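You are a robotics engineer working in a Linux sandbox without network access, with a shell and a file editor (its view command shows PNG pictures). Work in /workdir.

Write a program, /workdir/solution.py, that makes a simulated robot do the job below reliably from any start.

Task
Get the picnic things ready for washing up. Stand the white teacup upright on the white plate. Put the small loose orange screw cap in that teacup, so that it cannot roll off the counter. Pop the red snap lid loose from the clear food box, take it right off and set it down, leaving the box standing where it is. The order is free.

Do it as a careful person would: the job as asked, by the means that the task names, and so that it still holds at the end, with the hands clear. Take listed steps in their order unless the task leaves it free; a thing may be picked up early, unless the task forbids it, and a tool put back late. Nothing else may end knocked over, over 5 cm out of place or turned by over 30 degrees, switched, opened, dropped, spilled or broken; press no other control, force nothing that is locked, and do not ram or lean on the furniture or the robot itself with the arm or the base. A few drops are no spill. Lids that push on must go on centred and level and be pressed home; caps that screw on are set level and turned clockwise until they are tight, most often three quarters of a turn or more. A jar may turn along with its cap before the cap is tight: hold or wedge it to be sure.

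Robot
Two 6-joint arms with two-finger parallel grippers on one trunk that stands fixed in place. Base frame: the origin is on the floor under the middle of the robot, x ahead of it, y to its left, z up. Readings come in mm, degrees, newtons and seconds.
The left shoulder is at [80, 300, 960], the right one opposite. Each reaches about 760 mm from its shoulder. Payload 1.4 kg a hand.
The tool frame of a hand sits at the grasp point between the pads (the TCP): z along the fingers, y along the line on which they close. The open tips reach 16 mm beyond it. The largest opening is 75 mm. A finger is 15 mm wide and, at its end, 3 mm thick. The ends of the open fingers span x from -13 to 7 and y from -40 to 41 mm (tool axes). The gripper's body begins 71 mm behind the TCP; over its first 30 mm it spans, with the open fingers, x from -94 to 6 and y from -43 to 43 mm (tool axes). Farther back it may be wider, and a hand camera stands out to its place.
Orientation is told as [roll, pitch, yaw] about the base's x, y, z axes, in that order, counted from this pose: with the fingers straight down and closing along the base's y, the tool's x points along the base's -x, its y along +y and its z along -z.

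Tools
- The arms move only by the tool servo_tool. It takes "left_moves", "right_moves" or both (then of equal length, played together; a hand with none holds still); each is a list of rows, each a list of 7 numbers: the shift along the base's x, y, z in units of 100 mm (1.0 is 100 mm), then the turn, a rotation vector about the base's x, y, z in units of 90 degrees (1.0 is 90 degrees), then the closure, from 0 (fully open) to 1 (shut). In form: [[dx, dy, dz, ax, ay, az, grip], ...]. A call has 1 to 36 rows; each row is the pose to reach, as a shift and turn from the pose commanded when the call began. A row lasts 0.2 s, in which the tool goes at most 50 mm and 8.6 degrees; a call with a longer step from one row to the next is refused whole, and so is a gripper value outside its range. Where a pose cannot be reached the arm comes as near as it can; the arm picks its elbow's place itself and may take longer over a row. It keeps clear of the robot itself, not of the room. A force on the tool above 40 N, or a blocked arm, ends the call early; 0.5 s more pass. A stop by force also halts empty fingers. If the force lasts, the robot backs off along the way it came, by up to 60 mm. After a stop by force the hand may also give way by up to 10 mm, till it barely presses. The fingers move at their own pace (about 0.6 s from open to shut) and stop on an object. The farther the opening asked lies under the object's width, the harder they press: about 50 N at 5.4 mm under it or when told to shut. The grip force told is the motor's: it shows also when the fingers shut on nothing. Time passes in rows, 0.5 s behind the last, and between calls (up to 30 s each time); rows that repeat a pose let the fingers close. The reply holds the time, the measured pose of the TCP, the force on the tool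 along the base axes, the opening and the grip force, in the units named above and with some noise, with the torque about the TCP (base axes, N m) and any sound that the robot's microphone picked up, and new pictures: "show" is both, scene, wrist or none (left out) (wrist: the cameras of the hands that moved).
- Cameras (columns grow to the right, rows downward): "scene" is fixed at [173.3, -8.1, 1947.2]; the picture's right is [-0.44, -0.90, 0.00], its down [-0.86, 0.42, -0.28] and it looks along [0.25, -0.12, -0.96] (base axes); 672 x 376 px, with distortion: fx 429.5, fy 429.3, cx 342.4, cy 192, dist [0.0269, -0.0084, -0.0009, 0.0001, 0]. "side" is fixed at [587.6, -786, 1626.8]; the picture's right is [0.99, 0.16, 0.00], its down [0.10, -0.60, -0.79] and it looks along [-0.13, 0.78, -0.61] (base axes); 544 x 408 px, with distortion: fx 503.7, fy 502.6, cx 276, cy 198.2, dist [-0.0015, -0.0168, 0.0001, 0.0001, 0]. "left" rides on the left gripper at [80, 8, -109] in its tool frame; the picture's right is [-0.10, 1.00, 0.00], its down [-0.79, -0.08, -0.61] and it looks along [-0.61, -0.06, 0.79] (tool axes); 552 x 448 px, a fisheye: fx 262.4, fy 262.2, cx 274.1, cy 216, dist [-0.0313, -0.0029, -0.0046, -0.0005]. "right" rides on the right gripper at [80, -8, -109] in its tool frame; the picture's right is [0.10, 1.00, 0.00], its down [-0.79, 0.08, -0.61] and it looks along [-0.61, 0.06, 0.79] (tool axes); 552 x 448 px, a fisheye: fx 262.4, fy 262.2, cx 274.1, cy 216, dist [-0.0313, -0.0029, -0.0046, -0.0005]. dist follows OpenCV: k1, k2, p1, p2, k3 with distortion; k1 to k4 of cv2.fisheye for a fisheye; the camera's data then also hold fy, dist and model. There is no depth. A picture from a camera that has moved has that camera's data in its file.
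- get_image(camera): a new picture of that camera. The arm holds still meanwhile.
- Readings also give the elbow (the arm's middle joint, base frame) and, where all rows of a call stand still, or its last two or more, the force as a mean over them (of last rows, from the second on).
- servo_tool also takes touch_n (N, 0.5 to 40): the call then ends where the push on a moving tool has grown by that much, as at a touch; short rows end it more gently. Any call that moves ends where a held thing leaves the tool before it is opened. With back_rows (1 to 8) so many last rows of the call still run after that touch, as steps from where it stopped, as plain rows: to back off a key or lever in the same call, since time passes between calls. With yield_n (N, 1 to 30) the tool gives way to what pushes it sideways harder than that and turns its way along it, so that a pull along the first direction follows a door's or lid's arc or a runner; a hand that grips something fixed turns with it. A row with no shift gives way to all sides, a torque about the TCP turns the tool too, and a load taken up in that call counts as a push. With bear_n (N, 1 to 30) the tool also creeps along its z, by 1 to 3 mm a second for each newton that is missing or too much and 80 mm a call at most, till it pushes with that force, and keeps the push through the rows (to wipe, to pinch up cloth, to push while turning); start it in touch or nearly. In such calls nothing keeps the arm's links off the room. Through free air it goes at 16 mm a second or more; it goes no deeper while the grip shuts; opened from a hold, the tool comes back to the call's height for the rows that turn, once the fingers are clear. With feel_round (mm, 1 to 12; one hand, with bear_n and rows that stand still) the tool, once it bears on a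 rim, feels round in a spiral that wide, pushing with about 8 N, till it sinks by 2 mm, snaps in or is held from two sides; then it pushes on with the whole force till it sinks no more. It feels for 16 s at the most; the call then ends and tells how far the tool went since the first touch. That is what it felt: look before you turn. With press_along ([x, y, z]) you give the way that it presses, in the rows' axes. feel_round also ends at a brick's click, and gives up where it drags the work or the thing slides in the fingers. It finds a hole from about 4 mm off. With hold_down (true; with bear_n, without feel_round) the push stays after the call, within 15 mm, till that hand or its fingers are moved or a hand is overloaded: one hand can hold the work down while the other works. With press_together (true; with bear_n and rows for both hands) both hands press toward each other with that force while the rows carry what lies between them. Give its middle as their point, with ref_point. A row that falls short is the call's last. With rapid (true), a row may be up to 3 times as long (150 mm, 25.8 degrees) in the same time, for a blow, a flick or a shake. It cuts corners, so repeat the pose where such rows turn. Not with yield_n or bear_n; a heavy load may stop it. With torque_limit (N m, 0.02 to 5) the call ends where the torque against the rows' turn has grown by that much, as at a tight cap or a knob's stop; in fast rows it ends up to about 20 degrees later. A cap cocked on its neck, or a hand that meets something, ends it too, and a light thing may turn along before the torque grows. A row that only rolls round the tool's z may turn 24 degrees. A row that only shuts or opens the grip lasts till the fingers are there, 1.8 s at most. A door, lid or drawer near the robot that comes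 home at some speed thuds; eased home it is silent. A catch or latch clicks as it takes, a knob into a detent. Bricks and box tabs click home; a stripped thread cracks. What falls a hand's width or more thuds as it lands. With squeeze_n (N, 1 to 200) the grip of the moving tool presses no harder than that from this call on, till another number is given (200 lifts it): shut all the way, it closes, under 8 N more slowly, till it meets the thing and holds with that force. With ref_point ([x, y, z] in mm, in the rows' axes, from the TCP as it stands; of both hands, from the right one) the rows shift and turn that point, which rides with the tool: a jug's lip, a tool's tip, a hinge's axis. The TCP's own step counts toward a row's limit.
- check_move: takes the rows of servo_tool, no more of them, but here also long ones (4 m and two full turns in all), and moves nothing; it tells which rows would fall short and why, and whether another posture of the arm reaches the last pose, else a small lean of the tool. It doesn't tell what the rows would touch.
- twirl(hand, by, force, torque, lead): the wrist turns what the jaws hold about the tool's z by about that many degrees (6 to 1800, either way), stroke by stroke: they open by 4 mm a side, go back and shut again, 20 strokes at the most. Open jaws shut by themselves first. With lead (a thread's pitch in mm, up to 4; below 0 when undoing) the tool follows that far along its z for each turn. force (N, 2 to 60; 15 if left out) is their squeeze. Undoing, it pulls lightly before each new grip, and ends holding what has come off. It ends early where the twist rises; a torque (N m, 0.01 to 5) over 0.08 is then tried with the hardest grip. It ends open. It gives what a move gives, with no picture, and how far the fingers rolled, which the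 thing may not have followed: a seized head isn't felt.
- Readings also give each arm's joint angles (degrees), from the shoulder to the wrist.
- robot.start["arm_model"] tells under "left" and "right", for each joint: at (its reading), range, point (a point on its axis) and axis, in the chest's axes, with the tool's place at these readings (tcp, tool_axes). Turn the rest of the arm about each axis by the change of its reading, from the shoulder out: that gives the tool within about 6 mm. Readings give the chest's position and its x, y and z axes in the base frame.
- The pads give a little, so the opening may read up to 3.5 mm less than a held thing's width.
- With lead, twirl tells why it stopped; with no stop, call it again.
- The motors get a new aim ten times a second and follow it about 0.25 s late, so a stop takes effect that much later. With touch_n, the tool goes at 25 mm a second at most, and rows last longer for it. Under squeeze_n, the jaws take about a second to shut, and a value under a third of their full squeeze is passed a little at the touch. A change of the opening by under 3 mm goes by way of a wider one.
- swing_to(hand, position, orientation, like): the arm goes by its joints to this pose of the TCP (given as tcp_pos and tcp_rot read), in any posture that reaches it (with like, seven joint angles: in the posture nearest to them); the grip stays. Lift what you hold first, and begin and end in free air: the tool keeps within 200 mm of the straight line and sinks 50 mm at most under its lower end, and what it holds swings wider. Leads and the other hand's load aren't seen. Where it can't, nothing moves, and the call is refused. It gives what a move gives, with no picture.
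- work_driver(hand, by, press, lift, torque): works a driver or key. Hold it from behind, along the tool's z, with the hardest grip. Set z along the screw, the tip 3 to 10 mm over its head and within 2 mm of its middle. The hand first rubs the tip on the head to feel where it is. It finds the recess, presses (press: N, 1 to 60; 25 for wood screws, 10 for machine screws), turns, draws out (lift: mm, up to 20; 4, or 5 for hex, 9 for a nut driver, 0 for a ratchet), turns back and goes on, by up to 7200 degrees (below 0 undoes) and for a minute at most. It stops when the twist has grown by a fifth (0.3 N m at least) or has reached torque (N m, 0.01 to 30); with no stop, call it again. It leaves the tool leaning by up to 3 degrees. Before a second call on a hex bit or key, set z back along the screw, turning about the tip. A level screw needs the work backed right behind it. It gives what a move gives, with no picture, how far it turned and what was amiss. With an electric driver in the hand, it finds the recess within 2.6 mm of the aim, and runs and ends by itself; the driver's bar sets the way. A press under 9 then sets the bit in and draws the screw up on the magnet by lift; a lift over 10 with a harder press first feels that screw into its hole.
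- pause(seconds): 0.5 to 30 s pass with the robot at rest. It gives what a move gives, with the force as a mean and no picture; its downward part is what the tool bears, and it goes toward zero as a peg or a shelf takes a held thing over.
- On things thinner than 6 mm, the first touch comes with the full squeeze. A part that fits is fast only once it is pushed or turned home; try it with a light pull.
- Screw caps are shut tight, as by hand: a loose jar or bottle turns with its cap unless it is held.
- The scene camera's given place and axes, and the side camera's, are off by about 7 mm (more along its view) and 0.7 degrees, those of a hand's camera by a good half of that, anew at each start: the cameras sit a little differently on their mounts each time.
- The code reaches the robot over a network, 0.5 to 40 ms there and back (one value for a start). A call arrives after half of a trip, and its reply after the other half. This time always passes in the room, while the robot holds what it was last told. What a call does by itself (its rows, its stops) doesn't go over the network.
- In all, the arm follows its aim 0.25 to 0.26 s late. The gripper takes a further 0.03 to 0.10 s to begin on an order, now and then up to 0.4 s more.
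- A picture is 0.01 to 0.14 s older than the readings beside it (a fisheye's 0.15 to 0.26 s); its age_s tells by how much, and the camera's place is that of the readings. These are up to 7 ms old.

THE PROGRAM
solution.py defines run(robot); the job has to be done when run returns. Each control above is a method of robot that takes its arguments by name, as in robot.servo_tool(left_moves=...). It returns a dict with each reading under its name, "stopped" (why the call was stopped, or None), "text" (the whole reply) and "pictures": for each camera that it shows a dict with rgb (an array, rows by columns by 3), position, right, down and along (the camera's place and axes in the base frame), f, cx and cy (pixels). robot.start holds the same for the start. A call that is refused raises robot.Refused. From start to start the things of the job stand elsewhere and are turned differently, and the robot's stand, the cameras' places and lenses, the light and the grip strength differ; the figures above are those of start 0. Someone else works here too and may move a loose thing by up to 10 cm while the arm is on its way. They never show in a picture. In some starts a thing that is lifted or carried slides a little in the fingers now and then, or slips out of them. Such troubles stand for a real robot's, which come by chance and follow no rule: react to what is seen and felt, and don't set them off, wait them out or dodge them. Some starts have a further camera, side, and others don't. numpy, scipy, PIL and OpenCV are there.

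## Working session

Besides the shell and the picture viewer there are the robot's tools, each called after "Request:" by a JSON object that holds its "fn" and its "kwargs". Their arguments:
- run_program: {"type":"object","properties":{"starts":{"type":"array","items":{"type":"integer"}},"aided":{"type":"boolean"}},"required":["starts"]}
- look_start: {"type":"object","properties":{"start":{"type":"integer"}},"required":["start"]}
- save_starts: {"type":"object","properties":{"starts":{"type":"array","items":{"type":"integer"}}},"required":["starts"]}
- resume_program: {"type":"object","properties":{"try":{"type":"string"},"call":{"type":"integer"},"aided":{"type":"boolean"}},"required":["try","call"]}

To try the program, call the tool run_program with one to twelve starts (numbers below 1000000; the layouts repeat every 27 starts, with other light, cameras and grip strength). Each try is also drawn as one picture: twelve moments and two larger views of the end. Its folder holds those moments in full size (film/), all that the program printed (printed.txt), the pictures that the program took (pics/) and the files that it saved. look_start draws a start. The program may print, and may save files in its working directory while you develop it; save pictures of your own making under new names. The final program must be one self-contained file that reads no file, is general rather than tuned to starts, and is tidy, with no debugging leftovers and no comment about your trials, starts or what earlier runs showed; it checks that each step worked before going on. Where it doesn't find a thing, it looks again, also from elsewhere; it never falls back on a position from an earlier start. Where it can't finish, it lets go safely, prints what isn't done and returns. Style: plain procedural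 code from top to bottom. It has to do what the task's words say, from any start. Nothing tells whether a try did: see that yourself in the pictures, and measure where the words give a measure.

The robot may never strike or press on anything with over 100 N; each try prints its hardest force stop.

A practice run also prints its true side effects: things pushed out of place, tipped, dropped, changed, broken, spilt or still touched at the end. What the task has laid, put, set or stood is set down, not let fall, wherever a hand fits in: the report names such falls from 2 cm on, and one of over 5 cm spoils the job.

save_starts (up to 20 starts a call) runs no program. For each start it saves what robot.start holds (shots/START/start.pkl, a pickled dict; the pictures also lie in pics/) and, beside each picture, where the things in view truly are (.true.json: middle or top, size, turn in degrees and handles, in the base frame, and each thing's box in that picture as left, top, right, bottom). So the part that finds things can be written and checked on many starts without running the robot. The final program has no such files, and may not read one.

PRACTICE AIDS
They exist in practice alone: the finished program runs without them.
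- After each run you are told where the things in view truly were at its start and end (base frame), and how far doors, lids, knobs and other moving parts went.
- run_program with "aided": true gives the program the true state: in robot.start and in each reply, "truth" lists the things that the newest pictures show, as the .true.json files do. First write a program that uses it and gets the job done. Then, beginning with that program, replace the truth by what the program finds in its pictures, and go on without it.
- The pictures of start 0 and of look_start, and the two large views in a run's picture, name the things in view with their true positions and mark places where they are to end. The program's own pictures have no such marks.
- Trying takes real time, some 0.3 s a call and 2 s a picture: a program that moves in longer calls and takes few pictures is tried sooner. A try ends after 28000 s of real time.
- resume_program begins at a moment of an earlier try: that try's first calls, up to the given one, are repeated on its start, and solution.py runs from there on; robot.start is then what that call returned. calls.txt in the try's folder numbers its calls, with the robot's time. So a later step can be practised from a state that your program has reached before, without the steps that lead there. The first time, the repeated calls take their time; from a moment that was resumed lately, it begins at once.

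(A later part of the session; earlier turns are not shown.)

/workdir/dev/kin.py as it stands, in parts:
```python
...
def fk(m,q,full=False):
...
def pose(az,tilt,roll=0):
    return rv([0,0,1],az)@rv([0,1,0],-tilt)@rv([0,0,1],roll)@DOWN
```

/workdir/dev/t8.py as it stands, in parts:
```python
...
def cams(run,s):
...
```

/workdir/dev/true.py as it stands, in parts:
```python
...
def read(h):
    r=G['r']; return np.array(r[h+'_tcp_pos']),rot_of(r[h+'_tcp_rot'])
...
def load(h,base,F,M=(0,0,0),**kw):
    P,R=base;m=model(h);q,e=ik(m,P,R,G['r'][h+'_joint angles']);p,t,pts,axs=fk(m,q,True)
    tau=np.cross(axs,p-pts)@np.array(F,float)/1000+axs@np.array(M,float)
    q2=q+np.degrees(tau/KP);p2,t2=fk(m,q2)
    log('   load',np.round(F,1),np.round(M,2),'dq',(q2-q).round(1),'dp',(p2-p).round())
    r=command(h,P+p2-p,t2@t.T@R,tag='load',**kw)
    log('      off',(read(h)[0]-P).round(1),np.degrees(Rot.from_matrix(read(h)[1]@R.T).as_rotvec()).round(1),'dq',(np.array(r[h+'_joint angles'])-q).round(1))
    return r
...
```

```bash
cd /workdir; python3 - <<'E'
import pickle,numpy as np
np.set_printoptions(suppress=True,linewidth=200,precision=2,floatmode='fixed',sign=' ')
J=[0,1,3,4,5,6]
o=pickle.load(open('runs/023_start1/lag.pkl','rb'))
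for h,k,qc,qr,q,d in o[:12]+o[24:30]:print(h[0],k,np.sign(d)[J].astype(int),(qc-qr)[J],(qr-q)[J])
for s in(1,4):
  o=pickle.load(open(f'runs/023_start{s}/lag.pkl','rb'))
  for b in range(4):
    L=np.array([(qc-qr)[J] for h,k,qc,qr,q,d in o[24*b:24*b+24] if k%6==5]);print(s,b,'max',L.max(0),'min',L.min(0))
E
```

```text
l 0 [ 1  1 -1  1  1 -1] [ 0.13  0.70 -0.89  0.74  0.20 -0.32] [ 0.02 -0.09  0.10 -0.07  0.03 -0.04]
l 1 [ 1  1 -1  1  1 -1] [-0.13  0.26 -0.43 -0.06 -0.24  0.26] [-0.02  0.03  0.05  0.02  0.07 -0.02]
l 2 [ 1  1 -1  1  1 -1] [-0.31 -0.08 -0.11 -0.17 -0.26  0.30] [ 0.06 -0.03  0.15 -0.08 -0.01  0.04]
l 3 [ 1  1 -1  1  1 -1] [-0.42 -0.59  0.49 -0.81 -0.46  0.13] [-0.03  0.08 -0.07  0.06 -0.01  0.01]
l 4 [ 1  1 -1  1  1 -1] [-0.07 -0.55  0.31 -0.46 -0.01  0.57] [-0.07  0.04  0.00  0.02 -0.06 -0.04]
l 5 [ 1  1 -1  1  1 -1] [-0.29 -0.55  0.30 -0.47 -0.55  0.30] [-0.05  0.05 -0.09  0.04 -0.02  0.03]
l 6 [ 1  1  1  1 -1 -1] [ 0.35  0.80  0.01  0.43 -0.07 -0.29] [ 0.00  0.03  0.03 -0.02  0.08  0.02]
l 7 [ 1  1  1  1 -1 -1] [ 0.01  0.36 -0.34 -0.15  0.13  0.23] [ 0.04  0.06 -0.00  0.05 -0.01 -0.00]
l 8 [ 1  1  1  1 -1 -1] [-0.11 -0.07 -0.29 -0.81  0.49  0.44] [ 0.06  0.09 -0.04  0.01  0.03 -0.02]
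l 9 [ 1  1  1  1 -1 -1] [-0.36 -0.46 -0.63 -0.45  0.08  0.21] [ 0.01  0.08 -0.11  0.07  0.13  0.11]
l 10 [ 1  1  1  1 -1 -1] [-0.05 -0.40 -0.48 -0.40  0.48  0.29] [-0.00 -0.00  0.05 -0.08 -0.07  0.03]
l 11 [ 1  1  1  1 -1 -1] [-0.17 -0.17 -0.90  0.19  0.47  0.42] [ 0.02 -0.05  0.07  0.04  0.03  0.10]
l 0 [ 1  1 -1 -1  1  1] [ 0.10  0.13  0.50 -1.15  0.28  0.18] [ 0.06 -0.00  0.04 -0.01  0.03  0.00]
l 1 [ 1  1 -1 -1  1  1] [-0.03 -0.20  0.16  0.02 -0.06 -0.15] [-0.01 -0.08  0.06 -0.06 -0.03  0.04]
l 2 [ 1  1 -1 -1  1  1] [-0.24 -0.63  0.51  0.41 -0.22 -0.30] [ 0.01  0.06 -0.09  0.06  0.03 -0.02]
l 3 [ 1  1 -1 -1  1  1] [-0.31 -0.76  0.25  0.40 -0.23 -0.08] [-0.03 -0.01 -0.03  0.06 -0.06 -0.03]
l 4 [ 1  1 -1 -1  1  1] [-0.39 -1.17  0.70 -0.02 -0.51 -0.45] [ 0.05 -0.00  0.03 -0.02  0.03  0.04]
l 5 [ 1  1 -1 -1  1  1] [-0.28 -1.10  0.85  0.27 -0.22 -0.08] [ 0.05  0.02  0.09 -0.11  0.05 -0.03]
1 0 max [ 0.40 -0.17  0.51  0.45  0.55  0.42] min [-0.29 -0.82 -0.90 -0.47 -0.55 -0.31]
1 1 max [ 0.07  0.45  0.85  0.27  0.21  0.23] min [-0.28 -1.10 -0.36 -0.83 -0.23 -0.30]
1 2 max [ 0.25  0.48  0.16 -0.01  0.53  0.37] min [-0.13 -0.42 -0.79 -0.51 -0.28 -0.43]
1 3 max [ 0.21  0.64  0.62  0.38  0.58 -0.14] min [-0.27 -1.05 -0.42 -0.44 -0.26 -0.52]
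4 0 max [ 0.27 -0.37  0.60  0.72  0.45  0.44] min [-0.14 -0.93 -0.22 -0.77 -0.40 -0.27]
4 1 max [ 0.28  0.65  0.36  0.42  0.59  0.61] min [-0.22 -0.93 -0.55 -0.79 -0.37 -0.40]
4 2 max [ 0.31  0.45  0.65 -0.47  0.36  0.38] min [-0.23 -0.71 -0.56 -0.91 -0.33 -0.41]
4 3 max [ 0.23  0.84 -0.10  0.99  0.56 -0.24] min [-0.22 -0.62 -0.91 -0.08 -0.35 -0.46]
```

```bash
cd /workdir; mkdir -p src; cat > src/a_head.py <<'E'
"""Picnic things: cap into the teacup, teacup onto the plate, snap lid off the food box.

Units are mm and degrees, in the base frame. A pose is a pair (TCP, rotation matrix).
"""
import pickle  # DEV
import cv2
import numpy as np
from scipy.optimize import least_squares
from scipy.spatial.transform import Rotation

HANDS = ("left", "right")
UP = np.array([0.0, 0.0, 1.0])
DOWN = np.diag([-1.0, 1.0, -1.0])

# The counter and the sizes of the things.
COUNTER = 914.0
FRONT_EDGE = 370.0
BACK_ROW = 715.0
PLATE_RADIUS, PLATE_HEIGHT, PLATE_FLOOR = 99.5, 20.0, 9.0
CUP_RADIUS, CUP_HEIGHT, CUP_FLOOR, CUP_TAPER = 43.0, 62.0, 8.0, 8.0
CUP_PROFILE = np.array([[18, 0], [19, 4], [29, 12], [36, 23], [40, 38], [43, 62.0]])
CAP_RADIUS, CAP_HEIGHT = 13.5, 16.0
LID_LENGTH, LID_WIDTH, LID_CORNER, LID_HEIGHT, LID_SEAT = 168.0, 96.0, 28.0, 17.0, 51.0

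# The arms: links, limits and friction of yaw, shoulder, elbow, wrist, swing and roll.
ARM_BASE = {"left": np.array([60.0, 300.0, 960.0]), "right": np.array([60.0, -300.0, 960.0])}
SHOULDER_OFFSET, ELBOW_BEND = 20.0, 13.78
LINKS = np.array([264.0, 252.3, 74.0])
WRIST_TO_TCP = np.array([44.3, 0.0, 166.2])
JOINT_LOW = np.array([-120.0, -88.0, 28.0, -88.0, 2.0, -118.0])
JOINT_HIGH = np.array([120.0, 118.0, 175.0, 88.0, 178.0, 118.0])
FRICTION = np.array([0.2, 0.55, 0.45, 0.4, 0.3, 0.3])
FULL_OPENING = 75.0
FINGER_OUTLINE = np.array([
    [8.3, 23.2, -62.7], [8.3, 22.1, -54.7], [8.3, 6.8, -17.7], [8.3, 3.2, -0.7], [8.3, 1.9, 9.9],
    [6.8, 0, 13.1], [-1.2, 0, 13.8], [-14.4, 0, 2.3], [-25.5, 0, -14.7], [-39.4, 0, -35.7]])

S = {}  # what is known at present: readings, calibration, places of the things
LOG = open("log.txt", "w", buffering=1)  # DEV
def log(*a): print(*[np.round(x, 1).tolist() if isinstance(x, (np.ndarray, float)) else x for x in a], file=LOG)  # DEV


# ---------------------------------------------------------------- geometry and kinematics

def about(axis, degrees):
    """Rotation about the x, y or z axis (0, 1 or 2)."""
    c, s = np.cos(np.radians(degrees)), np.sin(np.radians(degrees))
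    i, j = (axis + 1) % 3, (axis + 2) % 3
    rot = np.eye(3)
    rot[i, i], rot[i, j], rot[j, i], rot[j, j] = c, -s, s, c
    return rot


def turn(vector):
    return Rotation.from_rotvec(np.radians(vector)).as_matrix()


def turn_between(first, second):
    return np.degrees(Rotation.from_matrix(second @ first.T).as_rotvec())


def heading(degrees):
    return about(2, degrees)[:, 0]


def bearing(vector):
    return np.degrees(np.arctan2(vector[1], vector[0]))


def wrap(degrees):
    return (degrees + 180) % 360 - 180


def gap(first, second):
    """Distance as seen from above."""
    return np.linalg.norm((np.asarray(first) - second)[..., :2], axis=-1)


def attitude(azimuth, tilt, roll=0.0):
    """The tool pointing toward azimuth, raised by tilt from straight down."""
    return about(2, azimuth) @ about(1, -tilt) @ about(2, roll) @ DOWN


def pose_with(tool_point, place, rot):
    """The pose that puts a point of the tool frame at a place."""
    return place - rot @ tool_point, rot


def shifted(pose, shift):
    return pose[0] + shift, pose[1]


def forward(hand, q):
    pitch = q[1] + q[2] + q[3]
    slopes = np.radians([q[1], q[1] + q[2] - ELBOW_BEND, pitch])
    wrist = [SHOULDER_OFFSET + LINKS @ np.sin(slopes), 0, LINKS @ np.cos(slopes)]
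    plane = about(2, q[0])
    rot = plane @ about(1, pitch - 180) @ about(0, q[4] - 90) @ about(2, q[5]) @ DOWN
    return ARM_BASE[hand] + plane @ wrist + rot @ WRIST_TO_TCP, rot


def inverse(hand, pose):
    """Joint angles of a pose; out of reach, the elbow comes out straight."""
    wrist = pose[0] - pose[1] @ WRIST_TO_TCP - ARM_BASE[hand]
    yaw = bearing(wrist)
    m = about(2, -yaw) @ pose[1] @ DOWN
    pitch = np.arctan2(m[0, 2], m[2, 2]) + np.pi
    out = np.hypot(wrist[0], wrist[1]) - SHOULDER_OFFSET - LINKS[2] * np.sin(pitch)
    rise = wrist[2] - LINKS[2] * np.cos(pitch)
    upper, fore = LINKS[:2]
    bend = np.arccos(np.clip((out**2 + rise**2 - upper**2 - fore**2) / (2 * upper * fore), -1, 1))
    shoulder = np.arctan2(out, rise) - np.arctan2(fore * np.sin(bend), upper + fore * np.cos(bend))
    angles = [shoulder, bend, pitch - shoulder - bend,
              np.arccos(np.clip(m[1, 2], -1, 1)), np.arctan2(m[1, 0], m[1, 1])]
    return np.r_[yaw, np.degrees(angles) + [0, ELBOW_BEND, -ELBOW_BEND, 0, 0]]


# ---------------------------------------------------------------- cameras

def axes(cam):
    return np.array([cam["right"], cam["down"], cam["along"]], float)


def placed(cam, position, frame):
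    return {**cam, "position": position, "right": frame[0], "down": frame[1], "along": frame[2]}


def project(cam, points):
    v = (points - np.asarray(cam["position"])) @ axes(cam).T
    k = cam["dist"]
    if cam.get("model") == "fisheye":
        r = np.hypot(v[..., 0], v[..., 1]) + 1e-9
        t = np.arctan2(r, v[..., 2])
        u = np.minimum(t, 1.3)**2
        s = t * (1 + u * (k[0] + u * (k[1] + u * (k[2] + u * k[3])))) / r
        x, y = v[..., 0] * s, v[..., 1] * s
    else:
        a, b = v[..., 0] / v[..., 2], v[..., 1] / v[..., 2]
        u = a * a + b * b
        s = 1 + u * (k[0] + u * (k[1] + u * k[4]))
        x = a * s + 2 * k[2] * a * b + k[3] * (u + 2 * a * a)
        y = b * s + 2 * k[3] * a * b + k[2] * (u + 2 * b * b)
    return np.stack([cam["cx"] + cam["f"] * x, cam["cy"] + cam["fy"] * y], -1)


def in_view(cam, pixels):
    height, width = cam["rgb"].shape[:2]
    x, y = pixels[..., 0], pixels[..., 1]
    seen = (x > 1) & (x < width - 2) & (y > 1) & (y < height - 2)
    if cam.get("model") == "fisheye":
        seen &= np.hypot(x - cam["cx"], y - cam["cy"]) < cam["f"]
    return seen


def sample(image, pixels):
    return cv2.remap(image, pixels.astype(np.float32), None, cv2.INTER_LINEAR)


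def top_view(cam, image, z, xs, ys):
    """The image laid onto the level plane at z (rows along x), and where it is in view."""
    x, y = np.meshgrid(xs, ys, indexing="ij")
    pixels = project(cam, np.dstack([x, y, np.full(x.shape, z)]))
    return sample(image, pixels), in_view(cam, pixels)


E
cat > src/b_cal.py <<'E'
# ---------------------------------------------------------------- calibration
# The readings and the cameras' given places are off. Each hand picture is matched with the
# scene picture by the counter's grain; a Kalman filter turns the matches into the errors of
# the scene camera (turn, shift) and of each arm (joints, hand, and a part that comes and goes).

CELL = 2.0
MAP_X, MAP_Y = np.arange(FRONT_EDGE - 20, 900, CELL), np.arange(-760, 600, CELL)
SCENE_SPREAD = [0.6, 0.6, 0.6, 6, 6, 10]
ARM_SPREAD = [0.8, 0.7, 1.3, 2.5, 1.8, 1.8, 0.4, 0.4, 0.4, 1, 1, 1.5]
PLAY_SPREAD = np.array([0.4, 0.4, 0.4, 1.0, 1.0, 1.0])
ARM_ERRORS = {"left": np.arange(6, 24), "right": np.arange(24, 42)}


def read_pose(hand):
    rot = Rotation.from_euler("xyz", S["reply"][hand + "_tcp_rot"], degrees=True).as_matrix()
    return np.array(S["reply"][hand + "_tcp_pos"], float), rot @ DOWN


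def read_joints(hand):
    return inverse(hand, read_pose(hand))


def corrected(hand, q, errors):
    e = errors[ARM_ERRORS[hand]]
    place, rot = forward(hand, q + e[:6])
    return place + rot @ e[9:12] + e[15:18], turn(e[12:15]) @ rot @ turn(e[6:9])


def true_pose(hand):
    return corrected(hand, read_joints(hand), S["errors"])


def joints_for(hand, pose):
    """The joint readings at which the hand truly has this pose."""
    e = S["errors"][ARM_ERRORS[hand]]
    rot = turn(-e[12:15]) @ pose[1] @ turn(-e[6:9])
    return inverse(hand, (pose[0] - rot @ e[9:12] - e[15:18], rot)) - e[:6]


def scene_camera(cam, errors):
    return placed(cam, np.asarray(cam["position"]) + errors[3:6], axes(cam) @ turn(errors[:3]).T)


def hand_camera(hand, cam, errors):
    place, rot = corrected(hand, read_joints(hand), errors)
    offset, frame = S["mount"][hand]
    return placed(cam, place + rot @ offset, frame @ rot.T)


def measure_mount(hand, cam):
    """The camera's place in the tool frame, from the outline of the fingers in its picture."""
    place, rot = read_pose(hand)
    cam = placed(cam, (cam["position"] - place) @ rot, axes(cam) @ rot)
    points, steps = [], []
    for side in (1, -1):
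        corners = (FINGER_OUTLINE + [0, S["reply"][hand + "_opening"] / 2, 0]) * [1, side, 1]
        for a, b in zip(corners[:-1], corners[1:]):
            points.append(a + (np.arange(8) + 0.5)[:, None] / 8 * (b - a))
            steps.append(np.tile((b - a) * 0.01 * side, (8, 1)))
    points, steps = np.vstack(points), np.vstack(steps)
    light = np.log(cv2.GaussianBlur(cam["rgb"].astype(np.float32), (0, 0), 0.6) + 20)
    light = 3 * light - 2 * light.mean(2, keepdims=True)
    along = project(cam, points + steps) - project(cam, points)
    length = np.linalg.norm(along, axis=1, keepdims=True)
    across = 0.8 * along[:, ::-1] * [1, -1] / length
    weight = np.sqrt(length.reshape(-1, 8).mean(1))
    best = np.zeros(3)
    for span, wide, deep in ((10, 21, 7), (1.5, 7, 9), (0.4, 5, 7)):
        line = np.linspace(-span, span, wide)
        grid = np.stack(np.meshgrid(line, line, np.linspace(-1.5 * span, 1.5 * span, deep)), -1)
        shifts = best + grid.reshape(-1, 3) @ axes(cam)
        pixels = project(cam, points + shifts[:, None])
        edge = sample(light, pixels + across) - sample(light, pixels - across)
        edge = np.linalg.norm(edge.reshape(len(shifts), -1, 8, 3).mean(2), axis=2)
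        best = shifts[(np.sqrt(edge + 0.02) @ weight).argmax()]
    return cam["position"] - best, axes(cam)


def grain(gray, seen):
    """Band-passed log brightness: the counter's pattern without light and shade."""
    weight = seen.astype(np.float32)
    light = np.log(gray + 8) * weight
    fine, broad = (cv2.GaussianBlur(light, (0, 0), s) / (cv2.GaussianBlur(weight, (0, 0), s) + 1e-4)
                   for s in (0.7, 4))
    return np.clip(fine - broad, -0.5, 0.5) * weight


def gray_of(cam):
    return cam["rgb"].astype(np.float32).mean(2)


def peak_offset(before, peak, after):
    return 0.5 * (before - after) / (before - 2 * peak + after - 1e-9)


def match_grain(scene, cam, search, half=11):
    """Places of the same patches of counter, as the scene camera and as the hand camera have them."""
    centre = cam["position"]
    span = min(330, 3.5 * (centre[2] - COUNTER) + 90)
    xs, ys = MAP_X[abs(MAP_X - centre[0]) < span], MAP_Y[abs(MAP_Y - centre[1]) < span]
    if min(len(xs), len(ys)) < 3 * half:
        return np.zeros((2, 0, 3))
    wide = [v[0] + CELL * np.arange(-search, len(v) + search) for v in (xs, ys)]
    pattern = grain(*top_view(scene, gray_of(scene), COUNTER, *wide))
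    fine = [v[0] + CELL / 2 * (np.arange(2 * len(v)) - 0.5) for v in (xs, ys)]
    view, seen = top_view(cam, gray_of(cam), COUNTER, *fine)
    view = cv2.resize(cv2.GaussianBlur(view, (0, 0), 1.5), (len(ys), len(xs)), interpolation=cv2.INTER_AREA)
    seen = seen[::2, ::2] & seen[1::2, 1::2]
    view, size, pairs = grain(view, seen), 2 * half + 1, []
    for i in range(0, len(xs) - size, half):
        for j in range(0, len(ys) - size, half):
            patch = view[i:i + size, j:j + size]
            if seen[i:i + size, j:j + size].mean() < 0.9 or patch.std() < 0.02:
                continue
            window = pattern[i:i + size + 2 * search, j:j + size + 2 * search]
            fit = cv2.matchTemplate(window, patch, cv2.TM_CCOEFF_NORMED)
            a, b = np.unravel_index(fit.argmax(), fit.shape)
            if fit[a, b] > 0.5 and 0 < min(a, b) and max(a, b) < 2 * search:
                shift = [a - search + peak_offset(*fit[a - 1:a + 2, b]),
                         b - search + peak_offset(*fit[a, b - 1:b + 2]), 0]
                spot = np.array([xs[i + half], ys[j + half], COUNTER])
                pairs.append([spot + CELL * np.array(shift), spot])
    return np.array(pairs).reshape(-1, 2, 3).transpose(1, 0, 2)


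def plane_slopes(cam, spots):
    """How points seen on the counter move as the camera turns and shifts: (n, 2, 6)."""
    rays = spots - cam["position"]
    moves = np.stack([np.radians(np.cross(e, rays)) for e in np.eye(3)] + [e + 0 * rays for e in np.eye(3)], -1)
    return moves[:, :2] - (rays[:, :2] / rays[:, 2:])[..., None] * moves[:, 2:]


def camera_slopes(hand, cam, errors):
    """How the hand camera turns and shifts with each error: (6, errors)."""
    slopes = np.zeros((6, len(errors)))
    here = hand_camera(hand, cam, errors)
    for k in ARM_ERRORS[hand]:
        there = hand_camera(hand, cam, errors + 0.01 * np.eye(len(errors))[k])
        slopes[:, k] = 100 * np.r_[turn_between(axes(here).T, axes(there).T), there["position"] - here["position"]]
    return slopes


def calibrate(hand, picture):
    """Learn from a hand picture; tells how many patches of counter agreed."""
    play = ARM_ERRORS[hand][12:]
    q = read_joints(hand)
    keep = np.ones(len(S["errors"]))
    keep[play] = 0.9 * np.exp(-np.abs(q - S["looked_from"].get(hand, q)).sum() / 60)
    prior, spread = S["errors"] * keep, S["spread"] * np.outer(keep, keep)
    spread[play, play] += (1 - keep[play]**2) * PLAY_SPREAD**2
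    S["errors"], S["spread"], S["looked_from"][hand] = prior, spread, q
    errors, agreed = prior, 0
    for search, tolerance in ((24, 5.0), (8, 3.0), (4, 1.5))[S["good_looks"][hand] >= 3:]:
        scene, cam = scene_camera(S["scene"], errors), hand_camera(hand, picture, errors)
        there, here = match_grain(scene, cam, search)
        if len(here) < 10:
            return 0
        _, inliers = cv2.findHomography(*[(v - cam["position"])[:, :2] for v in (here, there)], cv2.RANSAC, tolerance)
        if inliers is None or inliers.sum() < 10:
            return 0
        there, here = there[inliers[:, 0] > 0], here[inliers[:, 0] > 0]
        slopes = plane_slopes(cam, here) @ camera_slopes(hand, picture, errors)
        slopes[..., :6] = -plane_slopes(scene, there)
        miss = (there - here)[:, :2] + slopes @ (errors - prior)
        noise = (0.6 + (gap(here, cam["position"]) / 300)**2) * np.sqrt(max(1, len(here) / 40))
        left = np.zeros(len(here))
        for _ in range(4):
            weight = 1 / noise**2 / (1 + left**2)
            certainty = np.linalg.inv(spread) + np.einsum("n,nai,naj->ij", weight, slopes, slopes)
            change = np.linalg.solve(certainty, np.einsum("n,nai,na->i", weight, slopes, miss))
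            left = np.linalg.norm(miss - slopes @ change, axis=1)
        errors, agreed = prior + change, int((left < 1.5).sum())
    surprise = change @ np.linalg.solve(spread, change)
    log("    look", hand, agreed, len(here), "surprise", surprise, "moved", corrected(hand, q, errors)[0] - corrected(hand, q, prior)[0], "scene", errors[:6])  # DEV
    if agreed < 10 or surprise > 2 * agreed + 20:
        return 0
    S["errors"], S["spread"] = errors, np.linalg.inv(certainty)
    S["good_looks"][hand] += agreed >= 25
    return agreed


def begin_calibration(start):
    spread = np.r_[SCENE_SPREAD, ARM_SPREAD, PLAY_SPREAD, ARM_SPREAD, PLAY_SPREAD]
    S.update(reply=dict(start), scene=start["pictures"]["scene"], errors=np.zeros(len(spread)),
             spread=np.diag(spread**2), looked_from={}, good_looks=dict.fromkeys(HANDS, 0))
    S["mount"] = {hand: measure_mount(hand, start["pictures"][hand]) for hand in HANDS}
    for hand in HANDS:
        calibrate(hand, start["pictures"][hand])


E
cat > dev/lib.py <<'E'
import os,glob,json,time,sys
os.chdir('/tmp')
for f in sorted(glob.glob('/workdir/src/*.py')):exec(compile(open(f).read(),f,'exec'))
np.set_printoptions(suppress=True,linewidth=200,precision=2)
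LOG=sys.stdout
def shot(s): return pickle.load(open(f'/workdir/shots/{s}/start.pkl','rb'))
def truths(s):
    T={}
    for f in glob.glob(f'/workdir/shots/{s}/pics/*.true.json'):
        for t in json.load(open(f))['things']:
            if t['name']!='lid' or t['centre'][0]<800:T[t['name']]=t
    T.setdefault('lid',dict(centre=[580,-150,973],yaw=-90));return T
E
cat > dev/t15.py <<'E'
exec(open('/workdir/dev/lib.py').read())
D=pickle.load(open('/workdir/dev/poses.pkl','rb'));E=[]
for (s,h),(m,L) in D.items():
    for e in L:
        q=np.array(e['q'])[[0,1,3,4,5,6]];q2=inverse(h,(e['p0'],e['t0']));p,t=forward(h,q2)
        E.append(np.r_[abs(q2)-abs(q),np.linalg.norm(p-e['p0']),np.abs(t-e['t0']).max()])
print(np.mean(E,0),np.std(E,0))
print({tuple(np.round(shot(s)['chest position'],-0)) for s in range(40)})
for s in(4,12):
    st=shot(s);t=time.time();begin_calibration(st);print(time.time()-t)
    fs=sorted(glob.glob(f'/workdir/runs/006_start{s}/pic_*.pkl'))
    for f in fs[::2]:
        h='left' if '_left' in f else 'right';r=pickle.load(open(f,'rb'));S['reply']=r
        if not calibrate(h,r['pictures'][h]):print('fail',h)
    print(S['errors'],np.sqrt(np.diag(S['spread']))[:12],time.time()-t)
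E
python3 dev/t15.py
```

```text
[ 0.01  0.03 -0.01 -0.01 17.99 -0.01  0.    0.  ] [ 0.05  0.07  0.13  0.09 34.09  0.05  0.    0.  ]
{(np.float64(-0.0), np.float64(0.0), np.float64(960.0))}
    look left 53 53 surprise 1.8 moved [-10.1, 4.4, 0.4] scene [-0.1, 0.1, -0.1, -0.0, -0.5, -1.2]
    look right 58 59 surprise 3.8 moved [10.5, -0.8, -4.1] scene [-0.3, -0.1, 0.3, 0.4, 0.5, 2.4]
0.689814567565918
    look left 113 115 surprise 19.2 moved [-5.3, 7.8, 2.5] scene [0.1, -0.2, 0.3, -0.4, -2.4, 15.4]
    look left 125 128 surprise 40.7 moved [2.2, -1.2, 0.1] scene [0.0, -0.2, 0.2, 0.2, -2.0, 13.0]
    look left 109 110 surprise 4.1 moved [-1.7, -0.9, -3.1] scene [-0.1, -0.1, 0.3, 0.8, -0.8, 10.5]
    look left 93 97 surprise 4.4 moved [0.1, 3.8, -1.2] scene [-0.0, -0.0, 0.3, 0.6, -0.8, 13.6]
    look left 73 74 surprise 9.9 moved [4.7, -0.6, -1.2] scene [-0.1, -0.1, 0.2, 1.5, 1.1, 15.1]
    look left 60 66 surprise 21.2 moved [-1.6, -4.5, -0.9] scene [-0.1, 0.0, 0.3, 1.4, 2.3, 14.2]
    look left 48 49 surprise 4.6 moved [1.5, 1.7, 1.1] scene [-0.1, 0.0, 0.2, 1.8, 1.8, 14.6]
    look left 118 119 surprise 5.2 moved [-1.2, -0.3, -3.0] scene [-0.1, -0.0, 0.3, 0.6, 2.6, 13.9]
    look left 103 105 surprise 17.1 moved [1.0, -0.4, 0.8] scene [-0.1, 0.0, 0.3, 0.9, 1.9, 14.0]
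    look right 194 194 surprise 6.9 moved [-1.4, 6.9, 1.1] scene [-0.1, -0.1, 0.6, 1.0, 4.2, 12.4]
    look right 194 194 surprise 0.2 moved [0.0, 0.1, -0.1] scene [-0.2, -0.1, 0.6, 0.4, 4.7, 12.4]
    look right 34 34 surprise 10.6 moved [-3.1, -2.4, -1.0] scene [-0.2, -0.1, 0.6, 0.9, 5.5, 12.4]
    look right 89 92 surprise 26.5 moved [0.5, 8.8, -1.1] scene [-0.1, -0.1, 0.9, 2.5, 5.3, 11.9]
    look right 165 165 surprise 24.1 moved [-1.8, 0.5, -3.3] scene [-0.0, -0.0, 0.9, 3.5, 3.5, 10.9]
    look right 83 83 surprise 8.3 moved [3.6, -1.9, 2.2] scene [-0.1, -0.0, 1.0, 3.9, 5.0, 10.8]
    look right 60 61 surprise 19.6 moved [0.5, 0.3, 0.9] scene [-0.1, -0.0, 1.0, 3.6, 5.5, 10.8]
    look right 48 49 surprise 3.3 moved [-0.2, -0.2, -0.2] scene [-0.1, -0.0, 1.0, 3.8, 5.2, 10.7]
[-0.07 -0.03  0.97  3.76  5.25 10.73  1.71  0.75 -0.52  2.99  1.54  0.06 -0.18 -0.07 -0.    1.66  0.17 -2.26  0.71 -0.95 -0.87  1.09 -0.22  0.52  0.89  0.26  0.1  -2.34  2.36 -0.01  0.31 -0.21 -0.06
 -0.94  0.46 -0.73  0.33  0.52 -0.21  0.05 -0.13  0.09] [0.16 0.21 0.16 3.88 3.21 2.18 0.19 0.26 0.31 0.24 0.24 0.41] 5.8220813274383545
    look left 85 85 surprise 1.7 moved [3.7, 3.6, -0.5] scene [0.0, 0.0, -0.3, 1.2, -0.1, -0.1]
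    look right 10 15 surprise 7.0 moved [-4.9, 11.8, -3.9] scene [-0.2, 0.2, -0.6, -0.1, -2.7, 9.3]
0.6850955486297607
    look left 149 150 surprise 4.9 moved [-2.4, 1.7, 1.7] scene [-0.1, 0.1, -0.4, 0.2, -7.0, 14.6]
    look left 150 150 surprise 7.2 moved [0.8, -1.1, -0.3] scene [-0.0, 0.1, -0.4, 0.5, -6.9, 12.9]
    look left 123 123 surprise 2.5 moved [-0.2, -2.9, -0.4] scene [-0.1, 0.1, -0.4, 1.0, -6.7, 12.4]
    look left 45 46 surprise 4.1 moved [1.9, -1.7, -3.4] scene [-0.1, 0.0, -0.6, 0.2, -4.0, 9.2]
    look left 108 108 surprise 4.0 moved [0.7, 1.2, -0.6] scene [-0.1, 0.0, -0.6, 0.1, -3.9, 10.1]
    look left 106 106 surprise 4.7 moved [-1.2, -2.1, -0.7] scene [-0.2, 0.1, -0.6, 0.2, -3.3, 10.0]
    look left 52 52 surprise 4.7 moved [0.6, 1.7, -0.4] scene [-0.2, 0.1, -0.5, -0.1, -3.6, 9.8]
    look left 121 121 surprise 2.6 moved [-0.7, 0.1, -0.6] scene [-0.2, 0.0, -0.5, -0.8, -3.2, 10.4]
    look left 159 159 surprise 3.1 moved [0.5, -0.8, 0.5] scene [-0.2, 0.0, -0.5, -0.3, -3.7, 10.4]
    look right 124 125 surprise 19.9 moved [-0.7, -15.1, -2.5] scene [-0.2, 0.1, -1.2, -7.4, -7.0, 10.7]
    look right 128 128 surprise 0.9 moved [0.0, -0.3, -0.0] scene [-0.2, 0.1, -1.3, -8.1, -7.4, 10.5]
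    look right 52 54 surprise 9.2 moved [0.2, -5.5, -1.5] scene [-0.2, 0.1, -1.4, -10.0, -9.2, 12.0]
    look right 107 109 surprise 3.9 moved [-0.3, 0.8, -1.1] scene [-0.2, 0.1, -1.4, -9.7, -9.1, 11.5]
    look right 192 192 surprise 7.4 moved [0.1, -3.3, 1.1] scene [-0.2, 0.2, -1.6, -10.9, -9.4, 12.1]
    look right 57 57 surprise 17.7 moved [0.5, 0.5, -4.7] scene [-0.2, 0.2, -2.0, -14.7, -10.8, 9.4]
    look right 61 61 surprise 8.6 moved [-0.2, 0.6, -1.3] scene [-0.2, 0.2, -2.1, -15.4, -10.9, 8.4]
    look right 63 65 surprise 8.0 moved [0.4, -1.8, -3.3] scene [-0.2, 0.3, -2.2, -16.3, -11.3, 6.8]
[ -0.2    0.26  -2.18 -16.32 -11.27   6.8   -1.91   0.03  -0.04  -0.49   1.19   1.75  -0.15  -0.17  -0.07   0.57  -0.1   -1.19   0.06  -0.47  -0.33   0.53  -0.46   0.14  -2.13   0.97  -0.08   4.83
   0.01  -2.31  -0.14  -0.49   0.09  -0.51   0.22   2.17   0.06   0.11  -0.22   1.13  -0.56  -1.59] [0.14 0.15 0.16 2.86 2.62 2.85 0.19 0.25 0.31 0.24 0.25 0.41] 6.091123580932617
```

```bash
cd /workdir; cat > dev/t14.py <<'E'
for f in('kin','cam','reg'):exec(open(f'/workdir/dev/{f}.py').read())
import pickle
np.set_printoptions(suppress=True,linewidth=220)
D=pickle.load(open('/workdir/dev/poses.pkl','rb'))
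J=[0,1,3,4,5,6]
def feats(m,e):
    p,t,pts,axs=fk(m,e['q'],True)
    tau=np.zeros(7)
    for mass,x,last in((1.2,(pts[1]+pts[3])/2,1),(1.3,(pts[3]+pts[4])/2,3),(.5,pts[5],4),(.4,pts[6],5),(.75,p+t@np.array([-10,0,-100]),6)):
        tau[:last+1]+=(np.cross(x-pts,[0,0,-9.81*mass])*axs).sum(1)[:last+1]/1000
    C=e['p0']+e['t0']@e['m'];Ct=e['P']+e['T']@e['m']
    y=np.r_[Ct-C,150*Rot.from_matrix(e['T']@e['t0'].T).as_rotvec()]
    Jm=np.vstack([np.cross(axs,C-pts).T,150*axs.T])[:,J]*np.pi/180
    return y,Jm,tau[J],C,e['t0'],e['sg'],(np.array(e['q'])-m['at'])[J]
for key in D:
    m,L=D[key]
    if len(L)<15 or key[0]==3:continue
    sg=np.zeros(6);q0=np.array(L[0]['q'])[J]
    for e in L:
        q=np.array(e['q'])[J];sg=np.clip(sg+(q-q0)/.4,-1,1);e['sg']=sg;q0=q
    F=[feats(m,e) for e in L if e['n']>30]
    for name in('base','flex','flex play','flex gain','flex play gain'):
        A=[];Y=[];
        for y,Jm,tau,C,t,sg,q in F:
            cols=[Jm];pr=[2.5]*6
            cols+=[np.eye(6)[:,:2],np.r_[C-[550,0,914],0,0,0][:,None]*.01,np.vstack([t,0*t]),np.vstack([0*t,t*150*np.pi/180])];pr+=[8,8,1.5,1,1,1,.4,.4,.4]
            if 'flex' in name:cols+=[(Jm*tau)[:,1:5]];pr+=[.3,.3,1,1]
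            if 'play' in name:cols+=[(Jm*sg)];pr+=[.5]*6
            if 'gain' in name:cols+=[(Jm*q/100)];pr+=[2]*6
            A.append(np.hstack(cols));Y.append(y)
        A=np.vstack(A);Y=np.concatenate(Y);x=np.linalg.solve(A.T@A+np.diag(1/np.array(pr)**2),A.T@Y)
        r=(Y-A@x).reshape(-1,6)
        print(key,f'{name:14s}',r.std(0).round(1),x[6:9].round(1),x[15:].round(2))
E
python3 dev/t14.py
```

```text
(1, 'left') base           [0.6 1.  1.1 0.8 0.6 0.7] [-11.4   3.8  -0.3] []
(1, 'left') flex           [0.5 1.  0.9 0.8 0.6 0.7] [-10.7   4.4  -0.4] [0.05 0.12 0.36 0.52]
(1, 'left') flex play      [0.6 0.8 0.8 0.7 0.4 0.4] [-11.6   4.6  -0.4] [ 0.04  0.11  0.36  0.31 -0.14 -0.09 -0.07 -0.11 -0.2  -0.18]
(1, 'left') flex gain      [0.4 1.  0.9 0.7 0.6 0.6] [-10.5   3.2  -0. ] [ 0.    0.15  0.58  0.11 -0.31  0.19 -0.42  0.25 -1.24 -0.3 ]
(1, 'left') flex play gain [0.5 0.8 0.8 0.7 0.4 0.4] [-10.2   3.8  -0.3] [ 0.01  0.15  0.38  0.12 -0.15 -0.09 -0.04 -0.12 -0.16 -0.16  0.58  0.12 -0.51 -0.12 -0.73 -0.12]
(1, 'right') base           [0.7 1.  1.  0.8 0.6 0.9] [-9.2  4.2 -1. ] []
(1, 'right') flex           [0.7 0.9 0.8 0.9 0.4 0.9] [-8.9  4.4 -1. ] [ 0.01 -0.09  0.57  0.91]
(1, 'right') flex play      [0.6 0.5 0.8 0.8 0.3 0.6] [-9.7  4.2 -1. ] [ 0.01 -0.09  0.57  0.74 -0.22 -0.04 -0.03 -0.06 -0.25 -0.1 ]
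(1, 'right') flex gain      [0.5 0.9 0.7 0.9 0.4 0.7] [-8.9  6.2 -0.4] [-0.06 -0.02  0.71  0.61 -0.87  0.28 -0.67  0.09 -1.16 -0.29]
(1, 'right') flex play gain [0.5 0.5 0.7 0.8 0.3 0.6] [-9.1  5.7 -0.6] [-0.06 -0.01  0.68  0.6  -0.21 -0.02  0.02 -0.06 -0.23 -0.07 -0.41  0.27 -0.7   0.05 -0.24 -0.12]
(4, 'left') base           [1.3 1.8 1.2 1.1 1.1 1.6] [-2.2  2.3 -0.7] []
(4, 'left') flex           [1.2 1.8 1.2 1.1 1.  1.6] [-1.9  2.8 -0.8] [0.04 0.14 0.54 0.4 ]
(4, 'left') flex play      [1.1 1.4 1.  0.9 0.7 1. ] [-3.6  4.  -0.8] [ 0.03  0.17  0.45  0.04 -0.33 -0.22 -0.19 -0.23 -0.37 -0.28]
(4, 'left') flex gain      [1.  1.8 1.1 1.1 1.1 1.4] [-2.9  2.1 -0.5] [ 0.01  0.11  1.07 -0.22 -0.67  0.13  0.07  0.92 -2.08 -0.35]
(4, 'left') flex play gain [1.  1.5 1.  0.8 0.8 0.9] [-2.7  3.8 -0.9] [ 0.05  0.17  0.49 -0.09 -0.35 -0.21 -0.17 -0.23 -0.33 -0.31  0.63 -0.32 -0.17  0.01 -0.57  0.1 ]
(4, 'right') base           [1.  1.7 1.3 1.5 1.  1.6] [-11.3  -0.4  -1. ] []
(4, 'right') flex           [1.  1.7 1.2 1.5 0.7 1.6] [-10.3  -0.6  -1. ] [ 0.04 -0.06  0.6   0.76]
(4, 'right') flex play      [1.  1.2 1.2 1.1 0.6 1.1] [-11.7  -1.2  -1.2] [ 0.05 -0.06  0.62  0.56 -0.31 -0.09 -0.09 -0.14 -0.3  -0.36]
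(4, 'right') flex gain      [1.  1.7 1.2 1.4 0.7 1.3] [-9.3  1.4 -0.4] [ 0.02 -0.02  0.5   0.38 -0.32 -0.62 -1.21 -0.68 -1.65 -0.74]
(4, 'right') flex play gain [1.  1.2 1.1 1.1 0.5 1. ] [-9.2 -0.1 -0.9] [ 0.02  0.05  0.2   0.38 -0.31 -0.12 -0.08 -0.19 -0.28 -0.33  0.53 -0.36 -1.29 -1.14 -0.63 -0.25]
(12, 'left') base           [0.8 1.  0.7 0.7 0.7 0.8] [-6.5 -0.1 -0.3] []
(12, 'left') flex           [0.7 1.  0.7 0.7 0.6 0.8] [-6.4  0.1 -0.4] [0.02 0.08 0.36 0.18]
(12, 'left') flex play      [0.7 0.7 0.6 0.5 0.5 0.5] [-7.1  0.8 -0.4] [ 0.02  0.1   0.35 -0.04 -0.15 -0.06 -0.09 -0.19 -0.21 -0.19]
(12, 'left') flex gain      [0.7 1.  0.7 0.6 0.6 0.6] [-6.8  0.  -0.3] [ 0.03  0.05  0.42 -0.14 -0.1  -0.15  0.04  0.02 -1.5  -0.32]
(12, 'left') flex play gain [0.7 0.7 0.6 0.5 0.4 0.4] [-6.3  1.3 -0.7] [ 0.06  0.09  0.04 -0.05 -0.17 -0.08 -0.12 -0.21 -0.17 -0.18  0.78 -0.2  -0.05 -0.62 -0.68 -0.14]
(12, 'right') base           [1.  0.9 1.1 0.9 0.8 0.8] [19.8 -2.9 -1.2] []
(12, 'right') flex           [0.9 0.9 1.  0.9 0.7 0.8] [18.9 -3.2 -1.3] [0.   0.25 0.14 0.6 ]
(12, 'right') flex play      [0.9 0.5 0.9 0.7 0.7 0.6] [17.8 -2.8 -1.4] [-0.    0.24  0.09  0.26 -0.16 -0.04 -0.04 -0.13 -0.29 -0.21]
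(12, 'right') flex gain      [0.8 0.8 0.9 0.9 0.8 0.6] [18.2 -3.7 -1.5] [ 0.1   0.11  0.83  0.14  0.18 -0.94  0.51  0.95 -1.52 -0.42]
(12, 'right') flex play gain [0.8 0.4 0.8 0.7 0.7 0.4] [18.  -4.3 -2. ] [ 0.13  0.07  0.73  0.02 -0.2  -0.06 -0.08 -0.18 -0.31 -0.22  1.38 -0.93  0.83  1.03 -0.1  -0.18]
```

```bash
cd /workdir; cat > dev/t16.py <<'E'
exec(open('/workdir/dev/lib.py').read())
def feats(rgb):
    f=rgb.astype(np.float32);r,g,b=f[...,0],f[...,1],f[...,2]
    return [np.log(f.min(2)+15)/2.5-1.25,np.minimum(r-1.5*b,2*(g-1.1*b))/(r+60),(r-2*g+b)/(r+40)]
ims=[]
def add(c):
    F=[np.dstack([np.clip(x*k,0,1)*255]*3).astype(np.uint8) for x,k in zip(feats(c['rgb']),(1,1.4,1.4))]
    ims.append(np.hstack([cv2.resize(i,(470,280),interpolation=cv2.INTER_AREA) for i in[c['rgb'][:,:,::-1]]+F]))
for s in(3,22):add(shot(s)['pictures']['scene'])
D=pickle.load(open('/workdir/dev/cams.pkl','rb'))
for s,k in((1,19),(4,24),(12,28)):
    c=D[s][1][k][1];add({'rgb':c['rgb'][::-1,::-1]})
cv2.imwrite('/workdir/dev/a.png',np.vstack(ims))
E
python3 dev/t16.py
```

```text
(no output)
```

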